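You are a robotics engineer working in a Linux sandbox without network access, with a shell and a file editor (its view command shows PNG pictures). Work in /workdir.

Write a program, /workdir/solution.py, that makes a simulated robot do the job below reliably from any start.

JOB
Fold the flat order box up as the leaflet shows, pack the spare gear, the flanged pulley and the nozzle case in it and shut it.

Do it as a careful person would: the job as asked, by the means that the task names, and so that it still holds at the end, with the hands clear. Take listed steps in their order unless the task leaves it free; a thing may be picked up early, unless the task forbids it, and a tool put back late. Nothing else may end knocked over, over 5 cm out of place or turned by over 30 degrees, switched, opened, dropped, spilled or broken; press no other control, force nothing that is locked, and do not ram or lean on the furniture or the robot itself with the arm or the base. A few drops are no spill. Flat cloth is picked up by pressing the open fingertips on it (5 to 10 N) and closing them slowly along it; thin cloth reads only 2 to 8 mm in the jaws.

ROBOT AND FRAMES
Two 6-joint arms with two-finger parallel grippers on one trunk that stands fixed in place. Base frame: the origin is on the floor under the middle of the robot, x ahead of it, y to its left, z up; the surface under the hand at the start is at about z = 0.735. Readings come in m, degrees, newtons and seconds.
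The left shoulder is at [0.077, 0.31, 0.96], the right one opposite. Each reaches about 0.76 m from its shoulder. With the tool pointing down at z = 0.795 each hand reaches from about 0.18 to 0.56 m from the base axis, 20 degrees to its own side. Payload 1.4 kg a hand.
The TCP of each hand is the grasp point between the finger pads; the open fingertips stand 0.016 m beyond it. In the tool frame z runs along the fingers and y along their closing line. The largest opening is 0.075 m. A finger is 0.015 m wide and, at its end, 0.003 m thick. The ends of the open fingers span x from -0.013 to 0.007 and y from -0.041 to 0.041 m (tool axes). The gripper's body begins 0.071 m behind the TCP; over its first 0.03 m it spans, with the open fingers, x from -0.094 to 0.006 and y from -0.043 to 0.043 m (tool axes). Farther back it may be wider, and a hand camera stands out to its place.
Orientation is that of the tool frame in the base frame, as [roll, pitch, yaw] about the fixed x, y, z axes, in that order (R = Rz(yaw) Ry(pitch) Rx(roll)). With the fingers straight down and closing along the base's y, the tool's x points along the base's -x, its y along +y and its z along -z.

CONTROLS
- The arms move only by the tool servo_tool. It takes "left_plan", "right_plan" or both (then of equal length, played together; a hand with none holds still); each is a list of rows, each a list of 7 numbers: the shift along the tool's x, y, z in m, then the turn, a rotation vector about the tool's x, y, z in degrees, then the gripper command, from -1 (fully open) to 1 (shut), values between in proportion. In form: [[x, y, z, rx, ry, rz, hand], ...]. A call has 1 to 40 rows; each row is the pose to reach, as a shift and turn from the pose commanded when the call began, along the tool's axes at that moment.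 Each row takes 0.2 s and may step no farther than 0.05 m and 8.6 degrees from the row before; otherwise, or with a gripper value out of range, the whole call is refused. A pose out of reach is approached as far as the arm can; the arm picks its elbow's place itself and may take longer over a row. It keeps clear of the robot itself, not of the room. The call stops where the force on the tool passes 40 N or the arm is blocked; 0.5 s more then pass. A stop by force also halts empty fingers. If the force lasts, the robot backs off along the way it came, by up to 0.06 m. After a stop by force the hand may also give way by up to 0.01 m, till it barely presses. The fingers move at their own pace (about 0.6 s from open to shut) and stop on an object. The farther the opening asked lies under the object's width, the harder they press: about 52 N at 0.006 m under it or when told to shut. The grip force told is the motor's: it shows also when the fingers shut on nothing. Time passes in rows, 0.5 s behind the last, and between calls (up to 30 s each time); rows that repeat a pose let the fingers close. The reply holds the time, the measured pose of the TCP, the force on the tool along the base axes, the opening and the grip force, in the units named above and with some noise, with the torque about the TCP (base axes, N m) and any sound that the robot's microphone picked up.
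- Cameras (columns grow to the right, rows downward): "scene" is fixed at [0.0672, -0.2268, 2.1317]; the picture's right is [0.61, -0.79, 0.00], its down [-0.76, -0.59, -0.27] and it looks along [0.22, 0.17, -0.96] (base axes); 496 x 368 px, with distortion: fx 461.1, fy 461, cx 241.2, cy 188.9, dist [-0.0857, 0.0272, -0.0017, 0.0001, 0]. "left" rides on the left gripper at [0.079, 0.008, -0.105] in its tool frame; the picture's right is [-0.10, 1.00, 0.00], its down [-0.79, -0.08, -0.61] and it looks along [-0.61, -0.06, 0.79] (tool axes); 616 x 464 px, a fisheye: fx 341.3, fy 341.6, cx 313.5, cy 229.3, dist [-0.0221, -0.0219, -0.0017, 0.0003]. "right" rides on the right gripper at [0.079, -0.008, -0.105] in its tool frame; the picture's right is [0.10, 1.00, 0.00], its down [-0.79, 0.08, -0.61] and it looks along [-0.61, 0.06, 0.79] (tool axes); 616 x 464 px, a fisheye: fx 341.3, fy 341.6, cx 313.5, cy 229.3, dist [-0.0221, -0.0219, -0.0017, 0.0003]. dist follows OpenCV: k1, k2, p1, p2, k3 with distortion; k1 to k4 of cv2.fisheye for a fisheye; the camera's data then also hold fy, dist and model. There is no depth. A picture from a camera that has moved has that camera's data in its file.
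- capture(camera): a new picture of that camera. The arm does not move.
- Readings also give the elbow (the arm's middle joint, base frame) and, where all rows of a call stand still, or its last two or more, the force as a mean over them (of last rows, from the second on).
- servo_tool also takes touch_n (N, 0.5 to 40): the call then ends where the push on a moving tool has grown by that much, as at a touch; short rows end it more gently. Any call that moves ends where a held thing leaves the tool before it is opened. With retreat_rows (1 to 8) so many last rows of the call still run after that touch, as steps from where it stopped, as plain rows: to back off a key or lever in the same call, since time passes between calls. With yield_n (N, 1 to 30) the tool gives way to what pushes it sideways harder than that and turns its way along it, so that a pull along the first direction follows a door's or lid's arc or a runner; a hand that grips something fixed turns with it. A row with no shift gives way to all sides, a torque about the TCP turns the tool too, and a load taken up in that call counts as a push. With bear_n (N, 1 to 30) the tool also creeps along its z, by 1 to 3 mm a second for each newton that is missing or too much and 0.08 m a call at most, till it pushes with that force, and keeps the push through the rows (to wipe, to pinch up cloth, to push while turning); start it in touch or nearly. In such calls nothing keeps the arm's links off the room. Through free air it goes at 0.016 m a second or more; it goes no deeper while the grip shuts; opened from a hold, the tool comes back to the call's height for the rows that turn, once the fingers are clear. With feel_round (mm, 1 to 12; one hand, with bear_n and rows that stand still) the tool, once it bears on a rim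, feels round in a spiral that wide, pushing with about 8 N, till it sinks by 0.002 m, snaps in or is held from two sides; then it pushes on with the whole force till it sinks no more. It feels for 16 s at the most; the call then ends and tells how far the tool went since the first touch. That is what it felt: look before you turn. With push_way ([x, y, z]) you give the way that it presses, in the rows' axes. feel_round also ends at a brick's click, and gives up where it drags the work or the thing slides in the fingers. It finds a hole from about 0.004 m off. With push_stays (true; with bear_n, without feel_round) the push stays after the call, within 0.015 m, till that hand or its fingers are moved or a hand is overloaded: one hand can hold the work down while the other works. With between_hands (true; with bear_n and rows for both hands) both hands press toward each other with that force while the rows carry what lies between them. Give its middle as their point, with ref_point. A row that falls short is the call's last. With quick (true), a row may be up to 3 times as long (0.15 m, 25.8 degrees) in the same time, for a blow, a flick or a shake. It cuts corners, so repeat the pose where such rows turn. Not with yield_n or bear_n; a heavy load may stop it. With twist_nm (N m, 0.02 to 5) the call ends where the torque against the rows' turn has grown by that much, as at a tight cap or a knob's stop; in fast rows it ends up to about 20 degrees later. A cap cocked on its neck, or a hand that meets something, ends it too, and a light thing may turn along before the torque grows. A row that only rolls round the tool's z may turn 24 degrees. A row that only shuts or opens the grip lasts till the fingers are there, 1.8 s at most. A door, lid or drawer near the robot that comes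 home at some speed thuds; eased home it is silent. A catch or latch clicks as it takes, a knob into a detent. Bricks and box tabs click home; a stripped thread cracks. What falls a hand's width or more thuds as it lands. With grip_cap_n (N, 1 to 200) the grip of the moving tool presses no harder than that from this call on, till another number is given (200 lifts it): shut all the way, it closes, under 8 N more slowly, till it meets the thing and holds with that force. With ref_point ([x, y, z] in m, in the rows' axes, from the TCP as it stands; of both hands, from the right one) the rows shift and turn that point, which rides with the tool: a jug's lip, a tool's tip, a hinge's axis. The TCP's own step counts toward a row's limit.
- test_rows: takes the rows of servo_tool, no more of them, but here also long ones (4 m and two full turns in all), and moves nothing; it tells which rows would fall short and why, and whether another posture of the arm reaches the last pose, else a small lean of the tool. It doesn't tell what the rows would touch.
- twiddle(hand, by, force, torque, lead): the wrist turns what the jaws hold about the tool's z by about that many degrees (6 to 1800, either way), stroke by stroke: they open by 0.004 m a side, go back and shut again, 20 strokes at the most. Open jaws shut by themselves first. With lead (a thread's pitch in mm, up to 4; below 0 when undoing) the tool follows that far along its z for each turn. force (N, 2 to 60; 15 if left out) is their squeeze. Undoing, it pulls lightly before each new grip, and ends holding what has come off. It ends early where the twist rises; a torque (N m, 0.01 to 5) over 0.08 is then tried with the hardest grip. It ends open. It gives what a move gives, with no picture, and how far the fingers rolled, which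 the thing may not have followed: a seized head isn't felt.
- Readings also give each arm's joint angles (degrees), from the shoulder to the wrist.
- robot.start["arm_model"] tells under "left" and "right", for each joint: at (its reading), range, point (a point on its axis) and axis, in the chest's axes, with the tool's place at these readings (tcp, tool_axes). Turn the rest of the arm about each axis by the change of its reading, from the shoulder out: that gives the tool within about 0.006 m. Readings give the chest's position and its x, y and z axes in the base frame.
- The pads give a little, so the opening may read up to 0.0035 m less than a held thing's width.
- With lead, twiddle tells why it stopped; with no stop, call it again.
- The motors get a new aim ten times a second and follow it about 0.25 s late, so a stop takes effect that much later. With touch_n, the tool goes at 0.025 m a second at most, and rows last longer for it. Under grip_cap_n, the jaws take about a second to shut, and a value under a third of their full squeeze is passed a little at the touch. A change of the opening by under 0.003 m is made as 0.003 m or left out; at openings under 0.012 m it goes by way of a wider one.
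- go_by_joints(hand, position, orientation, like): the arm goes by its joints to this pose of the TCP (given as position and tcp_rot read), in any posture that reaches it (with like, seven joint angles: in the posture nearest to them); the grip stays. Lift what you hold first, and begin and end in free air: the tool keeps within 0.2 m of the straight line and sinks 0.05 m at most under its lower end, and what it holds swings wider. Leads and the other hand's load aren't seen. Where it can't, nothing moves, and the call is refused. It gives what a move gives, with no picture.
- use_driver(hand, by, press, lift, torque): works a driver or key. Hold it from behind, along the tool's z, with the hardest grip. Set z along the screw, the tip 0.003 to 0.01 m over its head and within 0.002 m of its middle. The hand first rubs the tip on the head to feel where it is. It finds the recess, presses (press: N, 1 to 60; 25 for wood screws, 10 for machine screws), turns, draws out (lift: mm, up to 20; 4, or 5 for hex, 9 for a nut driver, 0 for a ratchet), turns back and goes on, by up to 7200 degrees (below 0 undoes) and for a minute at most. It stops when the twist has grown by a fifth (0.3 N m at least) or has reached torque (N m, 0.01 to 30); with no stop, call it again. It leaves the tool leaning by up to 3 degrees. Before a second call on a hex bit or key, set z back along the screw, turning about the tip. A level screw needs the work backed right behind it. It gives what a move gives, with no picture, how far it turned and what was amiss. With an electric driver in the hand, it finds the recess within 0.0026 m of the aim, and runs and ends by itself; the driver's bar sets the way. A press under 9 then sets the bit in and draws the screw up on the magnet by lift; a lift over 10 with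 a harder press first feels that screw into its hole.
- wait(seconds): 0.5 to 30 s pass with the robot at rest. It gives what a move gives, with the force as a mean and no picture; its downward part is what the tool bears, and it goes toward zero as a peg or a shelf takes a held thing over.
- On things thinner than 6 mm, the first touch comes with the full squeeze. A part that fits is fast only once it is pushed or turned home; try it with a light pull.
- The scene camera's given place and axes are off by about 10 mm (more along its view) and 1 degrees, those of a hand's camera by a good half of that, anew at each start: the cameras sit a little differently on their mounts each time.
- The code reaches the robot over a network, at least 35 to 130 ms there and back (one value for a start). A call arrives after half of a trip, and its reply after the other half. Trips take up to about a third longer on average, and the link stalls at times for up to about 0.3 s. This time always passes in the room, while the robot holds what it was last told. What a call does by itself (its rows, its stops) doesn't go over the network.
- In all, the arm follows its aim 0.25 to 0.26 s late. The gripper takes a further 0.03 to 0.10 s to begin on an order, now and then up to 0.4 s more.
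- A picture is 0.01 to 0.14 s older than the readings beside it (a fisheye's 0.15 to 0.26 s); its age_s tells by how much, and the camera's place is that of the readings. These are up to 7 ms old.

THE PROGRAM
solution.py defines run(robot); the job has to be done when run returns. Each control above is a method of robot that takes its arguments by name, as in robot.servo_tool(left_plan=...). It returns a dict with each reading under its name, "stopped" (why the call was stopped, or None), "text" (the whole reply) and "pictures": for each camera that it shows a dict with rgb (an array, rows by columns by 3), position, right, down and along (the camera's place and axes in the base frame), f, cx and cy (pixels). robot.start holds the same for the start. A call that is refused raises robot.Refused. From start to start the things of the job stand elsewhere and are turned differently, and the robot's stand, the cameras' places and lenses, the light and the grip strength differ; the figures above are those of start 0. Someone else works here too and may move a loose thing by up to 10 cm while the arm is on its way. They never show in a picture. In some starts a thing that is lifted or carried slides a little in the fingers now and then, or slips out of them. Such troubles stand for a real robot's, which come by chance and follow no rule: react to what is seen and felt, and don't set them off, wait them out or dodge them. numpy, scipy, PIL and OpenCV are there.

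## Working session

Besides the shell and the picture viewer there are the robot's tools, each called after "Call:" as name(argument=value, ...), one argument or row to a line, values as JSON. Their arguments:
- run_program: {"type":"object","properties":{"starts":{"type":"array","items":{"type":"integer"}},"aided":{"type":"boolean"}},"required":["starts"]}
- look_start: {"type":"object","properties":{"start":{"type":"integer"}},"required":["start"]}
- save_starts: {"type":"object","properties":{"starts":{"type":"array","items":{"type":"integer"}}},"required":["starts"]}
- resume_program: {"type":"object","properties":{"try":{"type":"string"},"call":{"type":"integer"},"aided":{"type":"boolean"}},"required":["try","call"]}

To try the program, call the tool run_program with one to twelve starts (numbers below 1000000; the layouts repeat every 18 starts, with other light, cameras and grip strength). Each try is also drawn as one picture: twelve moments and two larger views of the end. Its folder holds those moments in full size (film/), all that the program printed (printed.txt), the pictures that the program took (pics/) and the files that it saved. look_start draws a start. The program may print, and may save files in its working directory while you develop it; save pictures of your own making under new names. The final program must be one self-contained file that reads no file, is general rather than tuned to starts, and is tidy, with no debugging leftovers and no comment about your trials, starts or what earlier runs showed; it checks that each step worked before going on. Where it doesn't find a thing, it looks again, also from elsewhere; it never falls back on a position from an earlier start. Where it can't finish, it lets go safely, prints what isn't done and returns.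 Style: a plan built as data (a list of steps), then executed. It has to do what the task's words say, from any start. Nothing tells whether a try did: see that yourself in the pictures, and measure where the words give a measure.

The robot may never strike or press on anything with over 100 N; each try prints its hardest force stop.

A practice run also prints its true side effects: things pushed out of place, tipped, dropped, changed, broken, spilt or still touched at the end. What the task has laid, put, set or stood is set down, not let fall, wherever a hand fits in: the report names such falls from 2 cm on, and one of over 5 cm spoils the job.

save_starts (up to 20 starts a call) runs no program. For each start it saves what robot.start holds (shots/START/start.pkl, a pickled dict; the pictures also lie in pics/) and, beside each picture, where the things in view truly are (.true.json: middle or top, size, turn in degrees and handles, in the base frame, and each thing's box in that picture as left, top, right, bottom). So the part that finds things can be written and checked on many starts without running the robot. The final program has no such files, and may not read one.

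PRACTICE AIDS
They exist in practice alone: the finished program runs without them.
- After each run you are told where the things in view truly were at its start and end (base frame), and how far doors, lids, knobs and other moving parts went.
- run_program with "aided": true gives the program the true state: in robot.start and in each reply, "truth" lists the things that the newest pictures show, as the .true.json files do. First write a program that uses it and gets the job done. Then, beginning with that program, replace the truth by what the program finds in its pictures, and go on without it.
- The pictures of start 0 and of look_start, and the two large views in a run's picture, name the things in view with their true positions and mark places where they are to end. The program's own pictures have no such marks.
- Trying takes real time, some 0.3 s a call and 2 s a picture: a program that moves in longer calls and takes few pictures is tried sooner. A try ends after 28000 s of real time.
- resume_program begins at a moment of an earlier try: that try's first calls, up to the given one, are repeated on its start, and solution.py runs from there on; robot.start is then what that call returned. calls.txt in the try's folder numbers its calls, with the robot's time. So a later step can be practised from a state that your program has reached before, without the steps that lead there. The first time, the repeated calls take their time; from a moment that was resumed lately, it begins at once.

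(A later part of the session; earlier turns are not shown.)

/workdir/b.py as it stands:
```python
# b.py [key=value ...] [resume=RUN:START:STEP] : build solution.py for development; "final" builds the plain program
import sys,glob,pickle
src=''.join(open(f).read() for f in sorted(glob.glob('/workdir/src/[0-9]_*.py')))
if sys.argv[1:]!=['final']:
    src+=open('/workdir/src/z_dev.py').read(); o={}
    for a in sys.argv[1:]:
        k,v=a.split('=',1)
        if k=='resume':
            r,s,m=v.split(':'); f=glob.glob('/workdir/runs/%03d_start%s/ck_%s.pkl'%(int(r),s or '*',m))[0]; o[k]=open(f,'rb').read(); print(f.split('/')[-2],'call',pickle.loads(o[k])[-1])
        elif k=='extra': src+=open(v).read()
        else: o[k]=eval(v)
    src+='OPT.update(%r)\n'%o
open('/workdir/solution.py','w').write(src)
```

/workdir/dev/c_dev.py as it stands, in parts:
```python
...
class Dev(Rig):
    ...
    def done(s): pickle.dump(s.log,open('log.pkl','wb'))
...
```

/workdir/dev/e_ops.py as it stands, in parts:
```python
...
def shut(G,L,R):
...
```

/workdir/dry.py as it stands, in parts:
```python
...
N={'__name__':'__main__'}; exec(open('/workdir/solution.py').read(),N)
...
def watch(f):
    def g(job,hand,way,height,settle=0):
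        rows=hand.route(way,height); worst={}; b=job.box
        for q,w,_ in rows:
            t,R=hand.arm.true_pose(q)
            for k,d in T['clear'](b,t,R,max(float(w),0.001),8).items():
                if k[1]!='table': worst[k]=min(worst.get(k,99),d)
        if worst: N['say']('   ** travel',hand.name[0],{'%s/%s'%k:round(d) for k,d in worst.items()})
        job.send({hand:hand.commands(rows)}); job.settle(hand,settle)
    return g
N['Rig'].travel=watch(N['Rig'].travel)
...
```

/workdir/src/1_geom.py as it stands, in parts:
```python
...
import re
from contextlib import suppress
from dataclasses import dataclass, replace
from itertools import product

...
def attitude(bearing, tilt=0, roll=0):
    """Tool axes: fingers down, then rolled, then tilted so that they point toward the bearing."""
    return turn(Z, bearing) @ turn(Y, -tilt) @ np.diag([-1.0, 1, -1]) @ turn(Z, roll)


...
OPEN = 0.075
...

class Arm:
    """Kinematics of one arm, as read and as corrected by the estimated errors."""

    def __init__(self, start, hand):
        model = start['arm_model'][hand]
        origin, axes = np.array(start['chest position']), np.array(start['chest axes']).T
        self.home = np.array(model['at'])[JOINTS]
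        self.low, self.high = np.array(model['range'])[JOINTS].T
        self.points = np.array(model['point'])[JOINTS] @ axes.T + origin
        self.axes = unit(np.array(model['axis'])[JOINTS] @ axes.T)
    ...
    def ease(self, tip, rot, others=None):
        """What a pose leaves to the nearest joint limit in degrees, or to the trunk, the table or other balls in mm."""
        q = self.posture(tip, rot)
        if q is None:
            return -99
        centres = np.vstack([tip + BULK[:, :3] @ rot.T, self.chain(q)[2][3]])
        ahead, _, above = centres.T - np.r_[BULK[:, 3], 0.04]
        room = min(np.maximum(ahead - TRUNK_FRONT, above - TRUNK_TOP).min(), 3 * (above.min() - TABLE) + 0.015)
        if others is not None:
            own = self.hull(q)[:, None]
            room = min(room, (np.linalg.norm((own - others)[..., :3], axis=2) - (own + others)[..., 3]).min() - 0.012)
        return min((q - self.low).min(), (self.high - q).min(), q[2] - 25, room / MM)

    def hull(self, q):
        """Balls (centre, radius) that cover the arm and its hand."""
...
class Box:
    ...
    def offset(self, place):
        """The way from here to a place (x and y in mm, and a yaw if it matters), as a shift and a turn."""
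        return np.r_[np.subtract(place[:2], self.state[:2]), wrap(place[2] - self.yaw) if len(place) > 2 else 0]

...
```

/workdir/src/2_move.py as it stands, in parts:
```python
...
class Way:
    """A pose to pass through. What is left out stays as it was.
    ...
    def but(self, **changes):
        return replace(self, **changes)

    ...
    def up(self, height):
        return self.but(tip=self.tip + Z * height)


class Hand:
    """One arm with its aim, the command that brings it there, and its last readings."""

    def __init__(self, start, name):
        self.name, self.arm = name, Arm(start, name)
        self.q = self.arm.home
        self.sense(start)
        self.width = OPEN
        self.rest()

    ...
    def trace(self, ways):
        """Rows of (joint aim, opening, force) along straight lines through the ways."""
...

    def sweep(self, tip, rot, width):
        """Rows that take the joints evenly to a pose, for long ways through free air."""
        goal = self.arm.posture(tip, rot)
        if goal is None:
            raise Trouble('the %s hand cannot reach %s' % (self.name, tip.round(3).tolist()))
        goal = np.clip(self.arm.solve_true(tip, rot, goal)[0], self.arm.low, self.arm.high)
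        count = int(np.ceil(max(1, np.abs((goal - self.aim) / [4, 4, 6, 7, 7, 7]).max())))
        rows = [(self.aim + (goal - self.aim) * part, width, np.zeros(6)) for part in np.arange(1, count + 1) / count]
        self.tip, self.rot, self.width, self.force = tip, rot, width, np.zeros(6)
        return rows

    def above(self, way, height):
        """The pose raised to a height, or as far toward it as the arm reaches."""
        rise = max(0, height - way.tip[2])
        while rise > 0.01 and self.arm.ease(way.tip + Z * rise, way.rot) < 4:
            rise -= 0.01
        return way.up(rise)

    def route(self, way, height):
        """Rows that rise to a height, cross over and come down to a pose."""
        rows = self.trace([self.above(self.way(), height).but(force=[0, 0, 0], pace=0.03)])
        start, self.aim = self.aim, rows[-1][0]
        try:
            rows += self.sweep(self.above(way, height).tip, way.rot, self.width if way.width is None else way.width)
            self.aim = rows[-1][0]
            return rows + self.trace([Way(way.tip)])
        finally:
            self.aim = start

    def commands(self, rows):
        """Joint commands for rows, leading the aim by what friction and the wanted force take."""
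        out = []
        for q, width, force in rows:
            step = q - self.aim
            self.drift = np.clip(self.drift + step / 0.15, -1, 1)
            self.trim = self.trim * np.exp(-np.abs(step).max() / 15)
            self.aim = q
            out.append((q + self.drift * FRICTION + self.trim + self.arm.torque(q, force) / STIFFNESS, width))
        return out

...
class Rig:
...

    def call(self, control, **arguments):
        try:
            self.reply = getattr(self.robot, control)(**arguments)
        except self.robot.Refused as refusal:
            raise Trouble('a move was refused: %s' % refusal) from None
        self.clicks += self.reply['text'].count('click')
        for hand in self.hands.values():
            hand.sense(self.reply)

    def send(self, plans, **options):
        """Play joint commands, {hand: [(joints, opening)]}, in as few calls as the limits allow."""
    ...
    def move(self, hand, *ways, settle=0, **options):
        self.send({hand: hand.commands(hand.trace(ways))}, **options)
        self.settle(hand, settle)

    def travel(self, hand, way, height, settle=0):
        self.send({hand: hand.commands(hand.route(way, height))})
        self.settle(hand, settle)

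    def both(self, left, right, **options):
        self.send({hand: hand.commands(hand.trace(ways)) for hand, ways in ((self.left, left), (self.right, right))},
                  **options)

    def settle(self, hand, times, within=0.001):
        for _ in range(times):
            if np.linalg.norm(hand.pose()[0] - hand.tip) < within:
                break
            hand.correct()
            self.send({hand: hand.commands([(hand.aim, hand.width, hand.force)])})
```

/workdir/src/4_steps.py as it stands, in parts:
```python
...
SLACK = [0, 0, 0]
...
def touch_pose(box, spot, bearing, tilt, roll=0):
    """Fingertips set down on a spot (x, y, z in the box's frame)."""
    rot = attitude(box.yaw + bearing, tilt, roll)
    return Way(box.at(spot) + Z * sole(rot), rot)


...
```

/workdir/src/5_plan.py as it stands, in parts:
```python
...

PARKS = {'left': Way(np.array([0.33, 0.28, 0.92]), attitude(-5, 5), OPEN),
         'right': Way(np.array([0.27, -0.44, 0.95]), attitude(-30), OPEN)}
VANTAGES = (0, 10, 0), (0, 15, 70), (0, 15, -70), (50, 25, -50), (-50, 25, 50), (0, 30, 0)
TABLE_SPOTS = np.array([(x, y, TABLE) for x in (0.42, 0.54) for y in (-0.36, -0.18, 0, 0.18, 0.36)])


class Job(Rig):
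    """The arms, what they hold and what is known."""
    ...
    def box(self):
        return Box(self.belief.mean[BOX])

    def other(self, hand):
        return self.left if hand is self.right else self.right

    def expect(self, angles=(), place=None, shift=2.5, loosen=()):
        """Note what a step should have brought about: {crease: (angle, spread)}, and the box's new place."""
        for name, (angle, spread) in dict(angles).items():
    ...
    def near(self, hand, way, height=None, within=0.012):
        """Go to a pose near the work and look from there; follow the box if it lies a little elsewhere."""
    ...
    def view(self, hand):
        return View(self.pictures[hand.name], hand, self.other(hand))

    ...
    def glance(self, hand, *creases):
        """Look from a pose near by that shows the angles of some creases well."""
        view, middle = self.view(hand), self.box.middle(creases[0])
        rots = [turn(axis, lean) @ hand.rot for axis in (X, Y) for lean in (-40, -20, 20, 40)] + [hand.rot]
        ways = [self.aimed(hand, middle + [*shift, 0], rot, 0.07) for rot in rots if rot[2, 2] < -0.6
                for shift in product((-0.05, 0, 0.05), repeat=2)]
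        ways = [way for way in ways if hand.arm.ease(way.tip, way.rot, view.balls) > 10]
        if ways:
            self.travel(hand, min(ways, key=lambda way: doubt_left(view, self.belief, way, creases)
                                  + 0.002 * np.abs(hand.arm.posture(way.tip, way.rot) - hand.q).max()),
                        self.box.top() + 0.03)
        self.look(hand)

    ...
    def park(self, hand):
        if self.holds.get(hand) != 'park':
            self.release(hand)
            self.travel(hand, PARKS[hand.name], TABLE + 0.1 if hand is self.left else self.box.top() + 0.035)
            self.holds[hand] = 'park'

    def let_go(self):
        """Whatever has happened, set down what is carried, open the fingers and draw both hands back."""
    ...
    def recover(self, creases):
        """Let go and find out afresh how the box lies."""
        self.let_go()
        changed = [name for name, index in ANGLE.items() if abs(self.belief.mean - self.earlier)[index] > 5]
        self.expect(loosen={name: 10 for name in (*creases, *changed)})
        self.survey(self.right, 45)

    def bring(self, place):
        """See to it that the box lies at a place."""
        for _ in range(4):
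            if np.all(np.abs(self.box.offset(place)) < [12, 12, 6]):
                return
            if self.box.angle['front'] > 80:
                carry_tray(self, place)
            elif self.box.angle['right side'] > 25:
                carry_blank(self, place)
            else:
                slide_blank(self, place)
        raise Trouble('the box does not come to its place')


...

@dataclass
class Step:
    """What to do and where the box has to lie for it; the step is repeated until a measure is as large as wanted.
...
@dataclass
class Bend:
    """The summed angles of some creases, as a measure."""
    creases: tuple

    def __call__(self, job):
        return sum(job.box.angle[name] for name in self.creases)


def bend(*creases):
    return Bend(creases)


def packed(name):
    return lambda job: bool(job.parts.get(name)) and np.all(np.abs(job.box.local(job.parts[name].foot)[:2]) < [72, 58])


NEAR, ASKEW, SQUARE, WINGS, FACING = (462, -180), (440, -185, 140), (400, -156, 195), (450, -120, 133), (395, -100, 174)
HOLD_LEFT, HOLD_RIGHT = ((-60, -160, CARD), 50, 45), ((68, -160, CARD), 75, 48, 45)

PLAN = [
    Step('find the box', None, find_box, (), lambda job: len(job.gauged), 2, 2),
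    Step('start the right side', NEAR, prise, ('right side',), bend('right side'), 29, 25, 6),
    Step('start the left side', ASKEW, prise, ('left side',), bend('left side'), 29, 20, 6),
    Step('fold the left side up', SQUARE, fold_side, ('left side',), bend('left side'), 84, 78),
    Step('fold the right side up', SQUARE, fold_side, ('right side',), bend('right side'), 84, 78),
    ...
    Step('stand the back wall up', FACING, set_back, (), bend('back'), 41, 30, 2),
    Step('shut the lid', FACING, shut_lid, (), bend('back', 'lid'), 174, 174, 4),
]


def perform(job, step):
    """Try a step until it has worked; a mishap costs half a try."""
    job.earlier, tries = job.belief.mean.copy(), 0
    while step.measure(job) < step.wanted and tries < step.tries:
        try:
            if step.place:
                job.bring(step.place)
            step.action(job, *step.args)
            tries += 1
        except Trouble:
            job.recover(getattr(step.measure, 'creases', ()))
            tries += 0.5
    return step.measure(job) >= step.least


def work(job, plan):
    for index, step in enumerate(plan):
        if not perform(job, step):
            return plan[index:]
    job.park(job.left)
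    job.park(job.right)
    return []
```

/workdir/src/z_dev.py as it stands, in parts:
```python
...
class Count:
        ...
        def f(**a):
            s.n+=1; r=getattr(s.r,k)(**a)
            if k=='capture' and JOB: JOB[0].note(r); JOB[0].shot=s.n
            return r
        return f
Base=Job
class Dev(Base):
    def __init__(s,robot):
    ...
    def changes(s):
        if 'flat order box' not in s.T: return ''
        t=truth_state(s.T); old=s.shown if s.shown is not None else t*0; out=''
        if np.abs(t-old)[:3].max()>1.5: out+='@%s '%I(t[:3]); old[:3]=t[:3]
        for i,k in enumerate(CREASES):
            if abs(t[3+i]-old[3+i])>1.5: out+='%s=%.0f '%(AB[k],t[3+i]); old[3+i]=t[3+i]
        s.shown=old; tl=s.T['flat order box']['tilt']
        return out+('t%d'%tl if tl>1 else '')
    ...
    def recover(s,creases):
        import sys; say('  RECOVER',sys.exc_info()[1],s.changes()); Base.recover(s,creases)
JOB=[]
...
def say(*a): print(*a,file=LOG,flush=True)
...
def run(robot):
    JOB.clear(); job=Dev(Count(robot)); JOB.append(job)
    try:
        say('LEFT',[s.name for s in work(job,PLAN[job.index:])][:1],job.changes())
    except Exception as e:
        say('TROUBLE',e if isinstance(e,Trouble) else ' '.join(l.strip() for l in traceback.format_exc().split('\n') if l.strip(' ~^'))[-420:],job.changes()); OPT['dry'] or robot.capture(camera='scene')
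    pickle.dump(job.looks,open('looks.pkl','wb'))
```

```bash
cd /workdir && python3 - <<'EOF'
s=open('src/1_geom.py').read()
s=s.replace("from contextlib import suppress\n","from contextlib import suppress\nfrom copy import copy\n")
s=s.replace('''        if others is not None:
            own = self.hull(q)[:, None]
            room = min(room, (np.linalg.norm((own - others)[..., :3], axis=2) - (own + others)[..., 3]).min() - 0.012)
''','''        if others is not None:
            room = min(room, space_between(self.hull(q), others) - 0.015)
''')
s=s.replace('''class Arm:
''','''def space_between(balls, others):
    return (np.linalg.norm((balls[:, None] - others)[..., :3], axis=2) - (balls[:, None] + others)[..., 3]).min()


class Arm:
''')
open('src/1_geom.py','w').write(s)
s=open('src/2_move.py').read()
a=s.index("    def route(self, way, height):"); b=s.index("    def commands(self, rows):")
s=s[:a]+'''    def route(self, ways, height):
        """Rows that rise to a height, cross over some poses and come down to the last."""
        start, rows = self.aim, self.trace([self.above(self.way(), height).but(force=[0, 0, 0], pace=0.03)])
        try:
            for way in ways:
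                self.aim = rows[-1][0]
                rows += self.sweep(self.above(way, height), self.width if ways[-1].width is None else ways[-1].width)
            self.aim = rows[-1][0]
            return rows + self.trace([Way(ways[-1].tip)])
        finally:
            self.aim = start

'''+s[b:]
s=s.replace('''    def sweep(self, tip, rot, width):
        """Rows that take the joints evenly to a pose, for long ways through free air."""
''','''    def sweep(self, way, width):
        """Rows that take the joints evenly to a pose, for long ways through free air."""
        tip, rot = way.tip, way.rot
''')
s=s.replace('''    def travel(self, hand, way, height, settle=0):
        self.send({hand: hand.commands(hand.route(way, height))})
        self.settle(hand, settle)
''','''    def travel(self, hand, way, height, settle=0):
        """Cross over to a pose; go higher up or round about if the other arm is in the way."""
        others, routes = self.other(hand).arm.hull(self.other(hand).sent), []
        for route in ([way], height), ([way], height + 0.06), ([PARKS[hand.name], way], height):
            spaces = [space_between(hand.arm.hull(q), others) for q, *_ in copy(hand).route(*route)]
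            routes.append((min(spaces), route))
            if min(spaces) > min(0.03, spaces[0], spaces[-1]) - 0.004:
                break
        self.send({hand: hand.commands(hand.route(*max(routes, key=lambda pair: pair[0])[1]))})
        self.settle(hand, settle)
''')
s=s.replace('''    def call(self, control, **arguments):
''','''    def other(self, hand):
        return self.left if hand is self.right else self.right

    def call(self, control, **arguments):
''')
s=s.replace('''class Hand:
''','''PARKS = {'left': Way(np.array([0.33, 0.28, 0.92]), attitude(-5, 5), OPEN),
         'right': Way(np.array([0.27, -0.44, 0.95]), attitude(-30), OPEN)}


class Hand:
''')
open('src/2_move.py','w').write(s)
s=open('src/5_plan.py').read()
s=s.replace('''PARKS = {'left': Way(np.array([0.33, 0.28, 0.92]), attitude(-5, 5), OPEN),
         'right': Way(np.array([0.27, -0.44, 0.95]), attitude(-30), OPEN)}
''','').replace('''    def other(self, hand):
        return self.left if hand is self.right else self.right

''','').replace("hand.arm.ease(way.tip, way.rot, view.balls) > 10]","hand.arm.ease(way.tip, way.rot, view.balls + [0, 0, 0, 0.015]) > 10]")
s=s.replace('''    Step('shut the lid', FACING, shut_lid, (), bend('back', 'lid'), 174, 174, 4),
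''','''    Step('shut the lid', FACING, shut_lid, (), bend('back', 'lid'), 166, 166, 4),
    Step('press the lid home', None, press_lid, (), bend('back', 'lid'), 177, 172),
''')
open('src/5_plan.py','w').write(s)
s=open('src/4_steps.py').read()
s+='''

def press_lid(job):
    """Press the lid's front edge down until it lies level with the walls."""
    hand = job.left
    job.park(job.right)

    def pose():
        return touch_pose(job.box, (0, -52, 51), 90, 20).but(width=0.05)

    job.near(hand, pose().up(0.045))
    job.move(hand, pose().up(0.025), settle=1)
    job.move(hand, pose().but(force=-2.5 * Z, pace=0.004), Way(rows=2))
    job.move(hand, pose().up(0.05).but(force=SLACK))
    job.expect({'back': (88, 3), 'lid': (92, 5), 'flap': (88, 3)})
    job.glance(hand, 'lid', 'back')
'''
open('src/4_steps.py','w').write(s)
s=open('dry.py').read()
s=s.replace("rows=hand.route(way,height); worst={}","rows=N['copy'](hand).route([way],height); worst={}").replace("        job.send({hand:hand.commands(rows)}); job.settle(hand,settle)\n","        f(job,hand,way,height,settle)\n")
open('dry.py','w').write(s)
EOF
python3 b.py verbose=0; AP=32 python3 dry.py 7 | cut -c1-250
```

```text
dry run: calls 278

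00 find the box 
01 start the right side  # right 20 0,0,120,0 # right 24 -45,-15,1 # right 23 -45,-15,1
02 start the left side  # right 15 42,0,0,-1 # right 25 0,0,-1 ** travel r {'f+1/right side': 5} # right 25 0,0,-1
03 fold the left side up  # right 15 80,0,0,-1 # right 20 0,0,0,1
04 fold the right side up  # right 20 0,-10,0,-1
05 fold the right front ear in ** call 84 apart 28 ** call 89 apart 24
06 fold the right back ear in 
07 fold the left back ear in 
08 fold the left front ear in 
09 start the inner wall  # right 25 -18,0,1
10 curl the inner wall up 
11 lift the front wall 
12 roll the front wall over th
13 press the tabs home  # left 18 180,20,90
14 raise the back wall and the # right 18 50,-45,1 ** call 168 apart 23
15 fold the right wing in  # right 15 0,-1
16 fold the left wing in  # right 15 15,1
17 set the left wing 
18 set the right wing 
19 fold the flap  # right 15 -25,-55,1
20 pack the spare gear  # left 12 49,15,180
21 pack the flanged pulley  # left 12 51,30,180
22 pack the nozzle case  # left 12 88,25,180
23 stand the back wall up 
24 shut the lid  ** call 263 apart 27
25 press the lid home  LEFT []
```

```bash
cd /workdir && python3 - <<'EOF'
s=open('src/5_plan.py').read()
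a=s.index("@dataclass\nclass Bend:"); b=s.index("def packed(name):")
s=s[:a]+'''class Bend:
    """The summed angles of some creases, as a measure."""

    def __init__(self, *creases):
        self.creases = creases

    def __call__(self, job):
        return sum(job.box.angle[name] for name in self.creases)


'''+s[b:]
s=s.replace(" bend('"," Bend('")
a=s.index("def perform(job, step):")
s=s[:a]+'''def perform(job, step):
    """Try a step until it has worked. After a mishap, first find out afresh how things lie."""
    job.earlier, tries, mishaps, lost = job.belief.mean.copy(), 0, 0, False
    while mishaps < MOST_MISHAPS and (lost or step.measure(job) < step.wanted and tries < step.tries):
        try:
            if lost:
                job.recover(getattr(step.measure, 'creases', ()))
            else:
                job.bring(step.place)
                step.action(job, *step.args)
                tries += 1
            lost = False
        except Trouble:
            mishaps, lost = mishaps + 1, True
    return not lost and step.measure(job) >= step.least


def work(job, plan):
    """Do the steps in their order, and take the hands clear; returns the steps that are not done."""
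    undone = list(dropwhile(lambda step: perform(job, step), plan))
    if undone:
        job.let_go()
    for hand in job.left, job.right:
        with suppress(Trouble):
            job.park(hand)
    return undone


def run(robot):
    undone = work(Job(robot), PLAN)
    print('Not done: %s.' % '; '.join(step.name for step in undone) if undone else 'The box is packed and shut.')
'''
s=s.replace("HOLD_LEFT, HOLD_RIGHT =","MOST_MISHAPS = 7\nHOLD_LEFT, HOLD_RIGHT =")
s=s.replace("            if np.all(np.abs(self.box.offset(place)) < [12, 12, 6]):","            if place is None or np.all(np.abs(self.box.offset(place)) < [12, 12, 6]):")
open('src/5_plan.py','w').write(s)
s=open('src/1_geom.py').read()
s=s.replace("from itertools import product","from itertools import dropwhile, product")
open('src/1_geom.py','w').write(s)
s=open('src/z_dev.py').read()
s=s.replace("import sys; say('  RECOVER',sys.exc_info()[1],s.changes()); Base.recover(s,creases)","say('  RECOVER',LAST[-1:],s.changes()); Base.recover(s,creases)")
s=s.replace("Base=Job\n","Base=Job; LAST=[]\nTrouble.__init__=lambda s,m: LAST.append(m)\n").replace("say('TROUBLE',e if","say('TROUBLE',LAST[-1] if")
open('src/z_dev.py','w').write(s)
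EOF
python3 b.py verbose=0; python3 dry.py 5 | cut -c1-200 | grep -E "\*\*|dry|LEFT|TROUBLE"
```

```text
dry run: calls 281
02 start the left side  # right 15 42,0,-15,-1 # right 25 0,0,-1 ** travel r {'f+1/right side': 5} # right 25 0,0,-1
14 raise the back wall and the # right 18 50,-45,1 ** call 171 apart 23
25 press the lid home  LEFT []
```

Call:
run_program(
  starts=[20,21,22,23],
  aided=true,
)

```text
start 20: the program ran to its end; ended at 985 s after 435 calls; force stops 1, the hardest at 40 N; side effects: none; picture: runs/089_start20/film.png
truly, at the start (base frame, m): flat order box middle [0.485, -0.198, 0.736], turned -174.0 degrees; spare gear middle [0.408, 0.135, 0.754], turned -101.0 degrees; flat order box inside top [0.485, -0.2, 0.738], turned -174.0 degrees; flanged pulley middle [0.489, 0.119, 0.754], turned -101.0 degrees; nozzle case middle [0.571, 0.104, 0.754], turned -97.0 degrees; flat order box right side middle [0.37, -0.21, 0.736], turned to 0.0 degrees (shut 90.0, open 0.0); flat order box right back ear middle [0.381, -0.31, 0.736], turned to 0.0 degrees (shut 90.0, open 0.0); flat order box right front ear middle [0.359, -0.108, 0.736], turned to -0.0 degrees (shut 90.0, open 0.0); flat order box back wall middle [0.496, -0.298, 0.736], turned to -0.0 degrees (shut 90.0, open 0.0); flat order box front wall middle [0.474, -0.098, 0.736], turned to -0.0 degrees (shut 90.0, open 0.0); flat order box right lid wing middle [0.401, -0.407, 0.736], turned to 0.0 degrees (shut 90.0, open 0.0); flat order box wall top middle [0.471, -0.071, 0.736], turned to -0.0 degrees (shut 90.0, open 0.0); flat order box lid middle [0.506, -0.393, 0.736], turned to 0.0 degrees (shut 90.0, open 0.0); flat order box inner wall middle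 [0.468, -0.044, 0.736], turned to 0.0 degrees (shut 90.0, open 0.0); flat order box left side middle [0.6, -0.186, 0.736], turned to 0.0 degrees (shut 90.0, open 0.0); flat order box left back ear middle [0.61, -0.285, 0.736], turned to 0.0 degrees (shut 90.0, open 0.0)
truly, at the end (base frame, m): flat order box inside top [0.401, -0.089, 0.738], turned 175.0 degrees; order board middle [0.484, 0.12, 0.74], turned -101.0 degrees; flat order box wall top middle [0.408, -0.014, 0.785], turned to 89.4 degrees (shut 90.0, open 0.0); flat order box front wall middle [0.409, -0.011, 0.761], turned to 89.4 degrees (shut 90.0, open 0.0); flat order box inner wall middle [0.408, -0.018, 0.761], turned to 89.8 degrees (shut 90.0, open 0.0); flat order box lid flap middle [0.408, -0.022, 0.761], turned to 85.6 degrees (shut 90.0, open 0.0); flat order box right back ear middle [0.33, -0.154, 0.761], turned to 89.4 degrees (shut 90.0, open 0.0); flat order box back wall middle [0.394, -0.165, 0.761], turned to 87.4 degrees (shut 90.0, open 0.0); flat order box right side middle [0.31, -0.079, 0.761], turned to 89.5 degrees (shut 90.0, open 0.0); flat order box right lid wing middle [0.314, -0.084, 0.764], turned to 88.9 degrees (shut 90.0, open 0.0); flat order box lid middle [0.401, -0.094, 0.783], turned to 94.0 degrees (shut 90.0, open 0.0); flat order box left side middle [0.493, -0.096, 0.761], turned to 89.5 degrees (shut 90.0, open 0.0); flat order box left lid wing middle [0.488, -0.1, 0.764], turned to 90.5 degrees (shut 90.0, open 0.0)
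truly, parts that move: flat order box right side turns from 90 (shut) to 0 (open) degrees: 0 at the start, 0 to 152.3 on the way, 89.5 at the end; flat order box right back ear turns from 90 (shut) to 0 (open) degrees: 0 at the start, -40.4 to 159.1 on the way, 89.4 at the end; flat order box right front ear turns from 90 (shut) to 0 (open) degrees: -0 at the start, -40 to 156.6 on the way, 89.6 at the end; flat order box back wall turns from 90 (shut) to 0 (open) degrees: -0 at the start, -1 to 90.5 on the way, 87.4 at the end; flat order box front wall turns from 90 (shut) to 0 (open) degrees: -0 at the start, -8.5 to 91.1 on the way, 89.4 at the end; flat order box right lid wing turns from 90 (shut) to 0 (open) degrees: 0 at the start, 0 to 162 on the way, 88.9 at the end; flat order box wall top turns from 90 (shut) to 0 (open) degrees: -0 at the start, -0.2 to 99 on the way, 89.4 at the end; flat order box lid turns from 90 (shut) to 0 (open) degrees: 0 at the start, -0.4 to 94.1 on the way, 94 at the end

start 21: the program ran to its end; ended at 990 s after 429 calls; force stops 0; side effects: none; picture: runs/089_start21/film.png
truly, at the start (base frame, m): flat order box middle [0.489, -0.182, 0.736], turned 177.0 degrees; spare gear middle [0.403, 0.12, 0.754], turned -78.0 degrees; flat order box inside top [0.489, -0.184, 0.738], turned 177.0 degrees; flanged pulley middle [0.484, 0.138, 0.754], turned -78.0 degrees; nozzle case middle [0.565, 0.156, 0.754], turned -74.0 degrees; flat order box right side middle [0.373, -0.176, 0.736], turned to 0.0 degrees (shut 90.0, open 0.0); flat order box right back ear middle [0.368, -0.276, 0.736], turned to 0.0 degrees (shut 90.0, open 0.0); flat order box right front ear middle [0.379, -0.074,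 0.736], turned to -0.0 degrees (shut 90.0, open 0.0); flat order box back wall middle [0.483, -0.283, 0.736], turned to -0.0 degrees (shut 90.0, open 0.0); flat order box right lid wing middle [0.373, -0.376, 0.736], turned to 0.0 degrees (shut 90.0, open 0.0); flat order box front wall middle [0.494, -0.082, 0.736], turned to -0.0 degrees (shut 90.0, open 0.0); flat order box wall top middle [0.496, -0.054, 0.736], turned to -0.0 degrees (shut 90.0, open 0.0); flat order box lid middle [0.478, -0.378, 0.736], turned to 0.0 degrees (shut 90.0, open 0.0); flat order box inner wall middle [0.497, -0.028, 0.736], turned to 0.0 degrees (shut 90.0, open 0.0); flat order box left side middle [0.604, -0.189, 0.736], turned to 0.0 degrees (shut 90.0, open 0.0); flat order box left back ear middle [0.599, -0.289, 0.736], turned to 0.0 degrees (shut 90.0, open 0.0)
truly, at the end (base frame, m): flat order box inside top [0.4, -0.083, 0.738], turned 176.0 degrees; order board middle [0.479, 0.137, 0.74], turned -78.0 degrees; flat order box wall top middle [0.405, -0.008, 0.785], turned to 89.8 degrees (shut 90.0, open 0.0); flat order box front wall middle [0.406, -0.005, 0.761], turned to 89.4 degrees (shut 90.0, open 0.0); flat order box inner wall middle [0.405, -0.012, 0.761], turned to 89.3 degrees (shut 90.0, open 0.0); flat order box right back ear middle [0.331, -0.15, 0.761], turned to 89.4 degrees (shut 90.0, open 0.0); flat order box lid flap middle [0.405, -0.016, 0.76], turned to 85.3 degrees (shut 90.0, open 0.0); flat order box back wall middle [0.395, -0.159, 0.761], turned to 87.5 degrees (shut 90.0, open 0.0); flat order box right side middle [0.309, -0.075, 0.761], turned to 89.6 degrees (shut 90.0, open 0.0); flat order box right lid wing middle [0.313, -0.08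, 0.764], turned to 87.9 degrees (shut 90.0, open 0.0); flat order box lid middle [0.4, -0.088, 0.782], turned to 94.4 degrees (shut 90.0, open 0.0); flat order box left side middle [0.492, -0.087, 0.761], turned to 89.6 degrees (shut 90.0, open 0.0); flat order box left lid wing middle [0.486, -0.092, 0.764], turned to 92.5 degrees (shut 90.0, open 0.0)
truly, parts that move: flat order box right side turns from 90 (shut) to 0 (open) degrees: 0 at the start, 0 to 152.4 on the way, 89.6 at the end; flat order box right back ear turns from 90 (shut) to 0 (open) degrees: 0 at the start, -40.9 to 159.4 on the way, 89.4 at the end; flat order box right front ear turns from 90 (shut) to 0 (open) degrees: -0 at the start, -40.5 to 157 on the way, 89.6 at the end; flat order box back wall turns from 90 (shut) to 0 (open) degrees: -0 at the start, -0.9 to 90.5 on the way, 87.5 at the end; flat order box right lid wing turns from 90 (shut) to 0 (open) degrees: 0 at the start, -0.7 to 161.5 on the way, 87.9 at the end; flat order box front wall turns from 90 (shut) to 0 (open) degrees: -0 at the start, -8.2 to 91.1 on the way, 89.4 at the end; flat order box wall top turns from 90 (shut) to 0 (open) degrees: -0 at the start, -0.2 to 98.9 on the way, 89.8 at the end; flat order box lid turns from 90 (shut) to 0 (open) degrees: 0 at the start, -0.4 to 94.4 on the way, 94.4 at the end

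start 22: the program ran to its end; ended at 207 s after 112 calls; force stops 1, the hardest at 40 N; side effects: none; picture: runs/089_start22/film.png
truly, at the start (base frame, m): flat order box middle [0.455, -0.156, 0.736], turned 155.0 degrees; spare gear middle [0.437, 0.139, 0.754], turned -94.0 degrees; flat order box inside top [0.454, -0.158, 0.738], turned 155.0 degrees; flanged pulley middle [0.52, 0.133, 0.754], turned -94.0 degrees; nozzle case middle [0.602, 0.127, 0.754], turned -90.0 degrees; flat order box right side middle [0.35, -0.107, 0.736], turned to 0.0 degrees (shut 90.0, open 0.0); flat order box right back ear middle [0.308, -0.198, 0.736], turned to 0.0 degrees (shut 90.0, open 0.0); flat order box right front ear middle [0.394, -0.015, 0.736], turned to -0.0 degrees (shut 90.0, open 0.0); order board middle [0.515, 0.134, 0.74], turned -94.0 degrees; flat order box right lid wing middle [0.274, -0.292, 0.736], turned to 0.0 degrees (shut 90.0, open 0.0); flat order box back wall middle [0.412, -0.248, 0.736], turned to -0.0 degrees (shut 90.0, open 0.0); flat order box inner wall middle [0.521, -0.016, 0.736], turned to 0.0 degrees (shut 90.0, open 0.0); flat order box front wall middle [0.498, -0.065, 0.736], turned to -0.0 degrees (shut 90.0, open 0.0); flat order box wall top middle [0.509, -0.041, 0.736], turned to -0.0 degrees (shut 90.0, open 0.0); flat order box lid middle [0.371, -0.334, 0.736], turned to 0.0 degrees (shut 90.0, open 0.0); flat order box left side middle [0.559, -0.206, 0.736], turned to 0.0 degrees (shut 90.0, open 0.0)
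truly, at the end (base frame, m): flat order box middle [0.442, -0.197, 0.737], turned 140.0 degrees; spare gear middle [0.437, 0.139, 0.754], turned -94.0 degrees; flat order box inside top [0.441, -0.199, 0.738], turned 140.0 degrees; flanged pulley middle [0.52, 0.133, 0.754], turned -94.0 degrees; nozzle case middle [0.602, 0.127, 0.754], turned -90.0 degrees; flat order box lid flap middle [0.257, -0.417, 0.736], turned to 0.0 degrees (shut 90.0, open 0.0); flat order box lid middle [0.315, -0.348, 0.737], turned to 0.0 degrees (shut 90.0, open 0.0); flat order box left lid wing middle [0.394, -0.418, 0.737], turned to 0.1 degrees (shut 90.0, open 0.0); flat order box right lid wing middle [0.233, -0.282, 0.737], turned to 0.0 degrees (shut 90.0, open 0.0); order board middle [0.515, 0.134, 0.74], turned -94.0 degrees; flat order box back wall middle [0.377, -0.275, 0.737], turned to -0.0 degrees (shut 90.0, open 0.0); flat order box left back ear middle [0.466, -0.348, 0.737], turned to 0.4 degrees (shut 90.0, open 0.0); flat order box right back ear middle [0.292, -0.203, 0.75], turned to 0.3 degrees (shut 90.0, open 0.0); flat order box right front ear middle [0.423, -0.048, 0.75], turned to -0.0 degrees (shut 90.0, open 0.0); flat order box left side middle [0.53, -0.272, 0.737], turned to 0.3 degrees (shut 90.0, open 0.0); flat order box right side middle [0.357, -0.126, 0.751], turned to 35.4 degrees (shut 90.0, open 0.0)
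truly, parts that move: flat order box right side turns from 90 (shut) to 0 (open) degrees: 0 at the start, 0 to 75.6 on the way, 35.4 at the end; flat order box right back ear turns from 90 (shut) to 0 (open) degrees: 0 at the start, 0 to 0.3 on the way, 0.3 at the end; flat order box right front ear turns from 90 (shut) to 0 (open) degrees: -0 at the start, -0 to -0 on the way, -0 at the end; flat order box right lid wing turns from 90 (shut) to 0 (open) degrees: 0 at the start, 0 to 0 on the way, 0 at the end; flat order box back wall turns from 90 (shut) to 0 (open) degrees: -0 at the start, -0 to 0.3 on the way, -0 at the end; flat order box inner wall turns from 90 (shut) to 0 (open) degrees: 0 at the start, 0 to 0 on the way, 0 at the end; flat order box front wall turns from 90 (shut) to 0 (open) degrees: -0 at the start, -0 to 0.4 on the way, 0.2 at the end; flat order box wall top turns from 90 (shut) to 0 (open) degrees: -0 at the start, -0 to -0 on the way, 0 at the end

start 23: the program ran to its end; ended at 717 s after 310 calls; force stops 0; side effects: none; picture: runs/089_start23/film.png
truly, at the start (base frame, m): flat order box middle [0.478, -0.17, 0.736], turned -178.0 degrees; spare gear middle [0.393, 0.111, 0.754], turned -73.0 degrees; flat order box inside top [0.478, -0.172, 0.738], turned -178.0 degrees; flanged pulley middle [0.473, 0.135, 0.754], turned -73.0 degrees; nozzle case middle [0.552, 0.158, 0.754], turned -69.0 degrees; flat order box right front ear middle [0.359, -0.071, 0.736], turned to -0.0 degrees (shut 90.0, open 0.0); flat order box right side middle [0.362, -0.173, 0.736], turned to 0.0 degrees (shut 90.0, open 0.0); flat order box right back ear middle [0.365, -0.273, 0.736], turned to 0.0 degrees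 (shut 90.0, open 0.0); flat order box front wall middle [0.475, -0.069, 0.736], turned to -0.0 degrees (shut 90.0, open 0.0); flat order box wall top middle [0.474, -0.042, 0.736], turned to -0.0 degrees (shut 90.0, open 0.0); flat order box inner wall middle [0.473, -0.015, 0.736], turned to 0.0 degrees (shut 90.0, open 0.0); flat order box back wall middle [0.48, -0.271, 0.736], turned to -0.0 degrees (shut 90.0, open 0.0); flat order box right lid wing middle [0.378, -0.372, 0.736], turned to 0.0 degrees (shut 90.0, open 0.0); order board middle [0.468, 0.133, 0.74], turned -73.0 degrees; flat order box left front ear middle [0.59, -0.064, 0.736], turned to -0.0 degrees (shut 90.0, open 0.0); flat order box left side middle [0.593, -0.167, 0.736], turned to 0.0 degrees (shut 90.0, open 0.0)
truly, at the end (base frame, m): flat order box middle [0.407, -0.15, 0.737], turned -163.0 degrees; spare gear middle [0.393, 0.111, 0.754], turned -73.0 degrees; flat order box inside top [0.407, -0.151, 0.738], turned -163.0 degrees; flanged pulley middle [0.473, 0.135, 0.754], turned -73.0 degrees; nozzle case middle [0.552, 0.158, 0.754], turned -69.0 degrees; flat order box right lid wing middle [0.363, -0.371, 0.737], turned to 0.0 degrees (shut 90.0, open 0.0); order board middle [0.468, 0.133, 0.74], turned -73.0 degrees; flat order box right back ear middle [0.366, -0.243, 0.762], turned to 81.1 degrees (shut 90.0, open 0.0); flat order box lid flap middle [0.489, -0.425, 0.737], turned to 0.1 degrees (shut 90.0, open 0.0); flat order box lid middle [0.463, -0.338, 0.736], turned to 0.1 degrees (shut 90.0, open 0.0); flat order box right side middle [0.318, -0.176, 0.761], turned to 87.9 degrees (shut 90.0, open 0.0); flat order box back wall middle [0.435, -0.246, 0.737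], turned to -0.1 degrees (shut 90.0, open 0.0); flat order box inner wall middle [0.37, -0.026, 0.778], turned to 29.7 degrees (shut 90.0, open 0.0); flat order box wall top middle [0.371, -0.03, 0.751], turned to 41.0 degrees (shut 90.0, open 0.0); flat order box left back ear middle [0.491, -0.204, 0.762], turned to 83.3 degrees (shut 90.0, open 0.0); flat order box left lid wing middle [0.565, -0.311, 0.737], turned to 0.1 degrees (shut 90.0, open 0.0)
truly, parts that move: flat order box right front ear turns from 90 (shut) to 0 (open) degrees: -0 at the start, -31.2 to 157.2 on the way, 75.2 at the end; flat order box right side turns from 90 (shut) to 0 (open) degrees: 0 at the start, 0 to 150 on the way, 87.9 at the end; flat order box right back ear turns from 90 (shut) to 0 (open) degrees: 0 at the start, -31.5 to 158.3 on the way, 81.1 at the end; flat order box front wall turns from 90 (shut) to 0 (open) degrees: -0 at the start, -6.6 to 91.2 on the way, 14.3 at the end; flat order box wall top turns from 90 (shut) to 0 (open) degrees: -0 at the start, -0.3 to 98 on the way, 41 at the end; flat order box inner wall turns from 90 (shut) to 0 (open) degrees: 0 at the start, -0.3 to 60.6 on the way, 29.7 at the end; flat order box back wall turns from 90 (shut) to 0 (open) degrees: -0 at the start, -1.1 to 1.7 on the way, -0.1 at the end; flat order box right lid wing turns from 90 (shut) to 0 (open) degrees: 0 at the start, 0 to 0 on the way, 0 at the end
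```

```bash
cd /workdir; cat lg.py; python3 lg.py 89 | cut -c1-230
```

```text
# lg.py RUN [START] [from-step[:to]] : compact log; without a step only tries, troubles and errors
import sys,glob,re
for d in sorted(glob.glob('/workdir/runs/%03d_start%s'%(int(sys.argv[1]),sys.argv[2] if len(sys.argv)>2 else '*'))):
    L=open(d+'/log.txt').read().split('\n')
    if len(sys.argv)>3:
        a,_,b=sys.argv[3].partition(':'); on=False
        for l in L:
            if l[:2].isdigit(): on=int(a)<=int(l[:2])<=int(b or a)
            if on: print(re.sub(r'(\s*\|)+',' |',l.strip())[:170])
        continue
    out=d.split('start')[-1]+':'
    for l in L:
        if l[:2].isdigit(): out+=' [%s]'%l[:2].lstrip('0')
        elif l.startswith(('LEFT','TROUBLE','  RECOVER')): out+=' <%s>'%l.strip()[:150 if l[0]=='T' else 70]
        elif re.match(r'  [lr]\d',l):
            v=re.findall(r'(\w+)~(-?\d+)',l.split('|')[0]); out+=''.join(' '+a+b for a,b in v[:3])+(',' if v else '')
            e=[x for x in re.findall(r' ([a-z]+[-+]\d+)',l.split('| E')[-1]) if '| E' in l and int(re.search(r'\d+',x).group())>6]
            if e: out+=' !%s:%s'%(l.split()[0],''.join(e))
            sh=int(l.split()[2][1:])
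            if sh<78 and int(l.split()[1][1:])>20: out+=' ?%s.%d'%(l.split()[0],sh)
    print(out)
20: [] [1] <RECOVER ['a move was stopped: stopped in row 1 (right hand): the force> rs-3, rs-0, rs-1, rs21, rs36, [2] rs35, ?r77.76 ls19, ls35, [3] rs78, rs41, ls87 lfe-8 lbe-19, !r130:lbe-9 [4] rs83 rfe-9 rbe-16, rs91 rfe-20 rbe-
21: [] [1] rs21, rs36, [2] rs38, ls19, ls35, [3] rs80, !l92:rs+9 !l94:rs+9 rs38, ls87 lfe-10 lbe-12, [4] rs83 rfe-10 rbe-11, rs91 rfe-20 rbe-22, [5] rs89, rs91, rs87 rfe82, [6] rbe82, [7] lbe80, lbe83, [8] lfe79, [9] t5, t9, [10] 
22: [] [1] rs21, rs36, [2] rs35, <RECOVER ['a move was stopped: stopped in row 1 (right hand): the force> <RECOVER ['the right hand cannot reach [0.53, -0.255, 0.832]']> <RECOVER ['the right hand cannot reach [0.527, -0.255, 0.822
23: [] [1] rs22, rs35, [2] rs36, ls17, ls32, [3] rs82, rs42, ls88 lfe-12 lbe-17, [4] rs84 rfe-10 rbe-11, rs88 rfe-14 rbe-17, [5] rfe82, [6] rbe82, [7] lbe80, lbe84, [8] lfe79, [9] t-0, t5, t7, t10, [10] t61, [11] f42 t44, [12] f50
```

```bash
cd /workdir && wc -l src/*.py && python3 lg.py 89 22 2 | cut -c1-260 | head -80
```

```text
   379 src/1_geom.py
   257 src/2_move.py
   452 src/3_see.py
   597 src/4_steps.py
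   370 src/5_plan.py
   101 src/z_dev.py
  2156 total
02 start the left side (call 48, 123s)
r50 n150 .86 | E 2,9,0
r58 n133 .91 rs~35 | @444,-197,140 | E 1,9,1
r60 n112 .91 | E 3,8,1
!! stopped in row 1 (right hand): the force on the tool passed its limit at 40 N (the readings are from after the stop); the commanded pose is now the measured one
RECOVER ['a move was stopped: stopped in row 1 (right hand): the force on the tool passed its limit at 40 N (the readings are from after the stop); the commanded pose is 
RECOVER ['the right hand cannot reach [0.53, -0.255, 0.832]']
RECOVER ['the right hand cannot reach [0.527, -0.255, 0.822]']
RECOVER ['the right hand cannot reach [0.52, -0.256, 0.812]']
RECOVER ['the right hand cannot reach [0.517, -0.256, 0.812]']
RECOVER ['the right hand cannot reach [0.516, -0.256, 0.812]']
LEFT ['start the left side']
```

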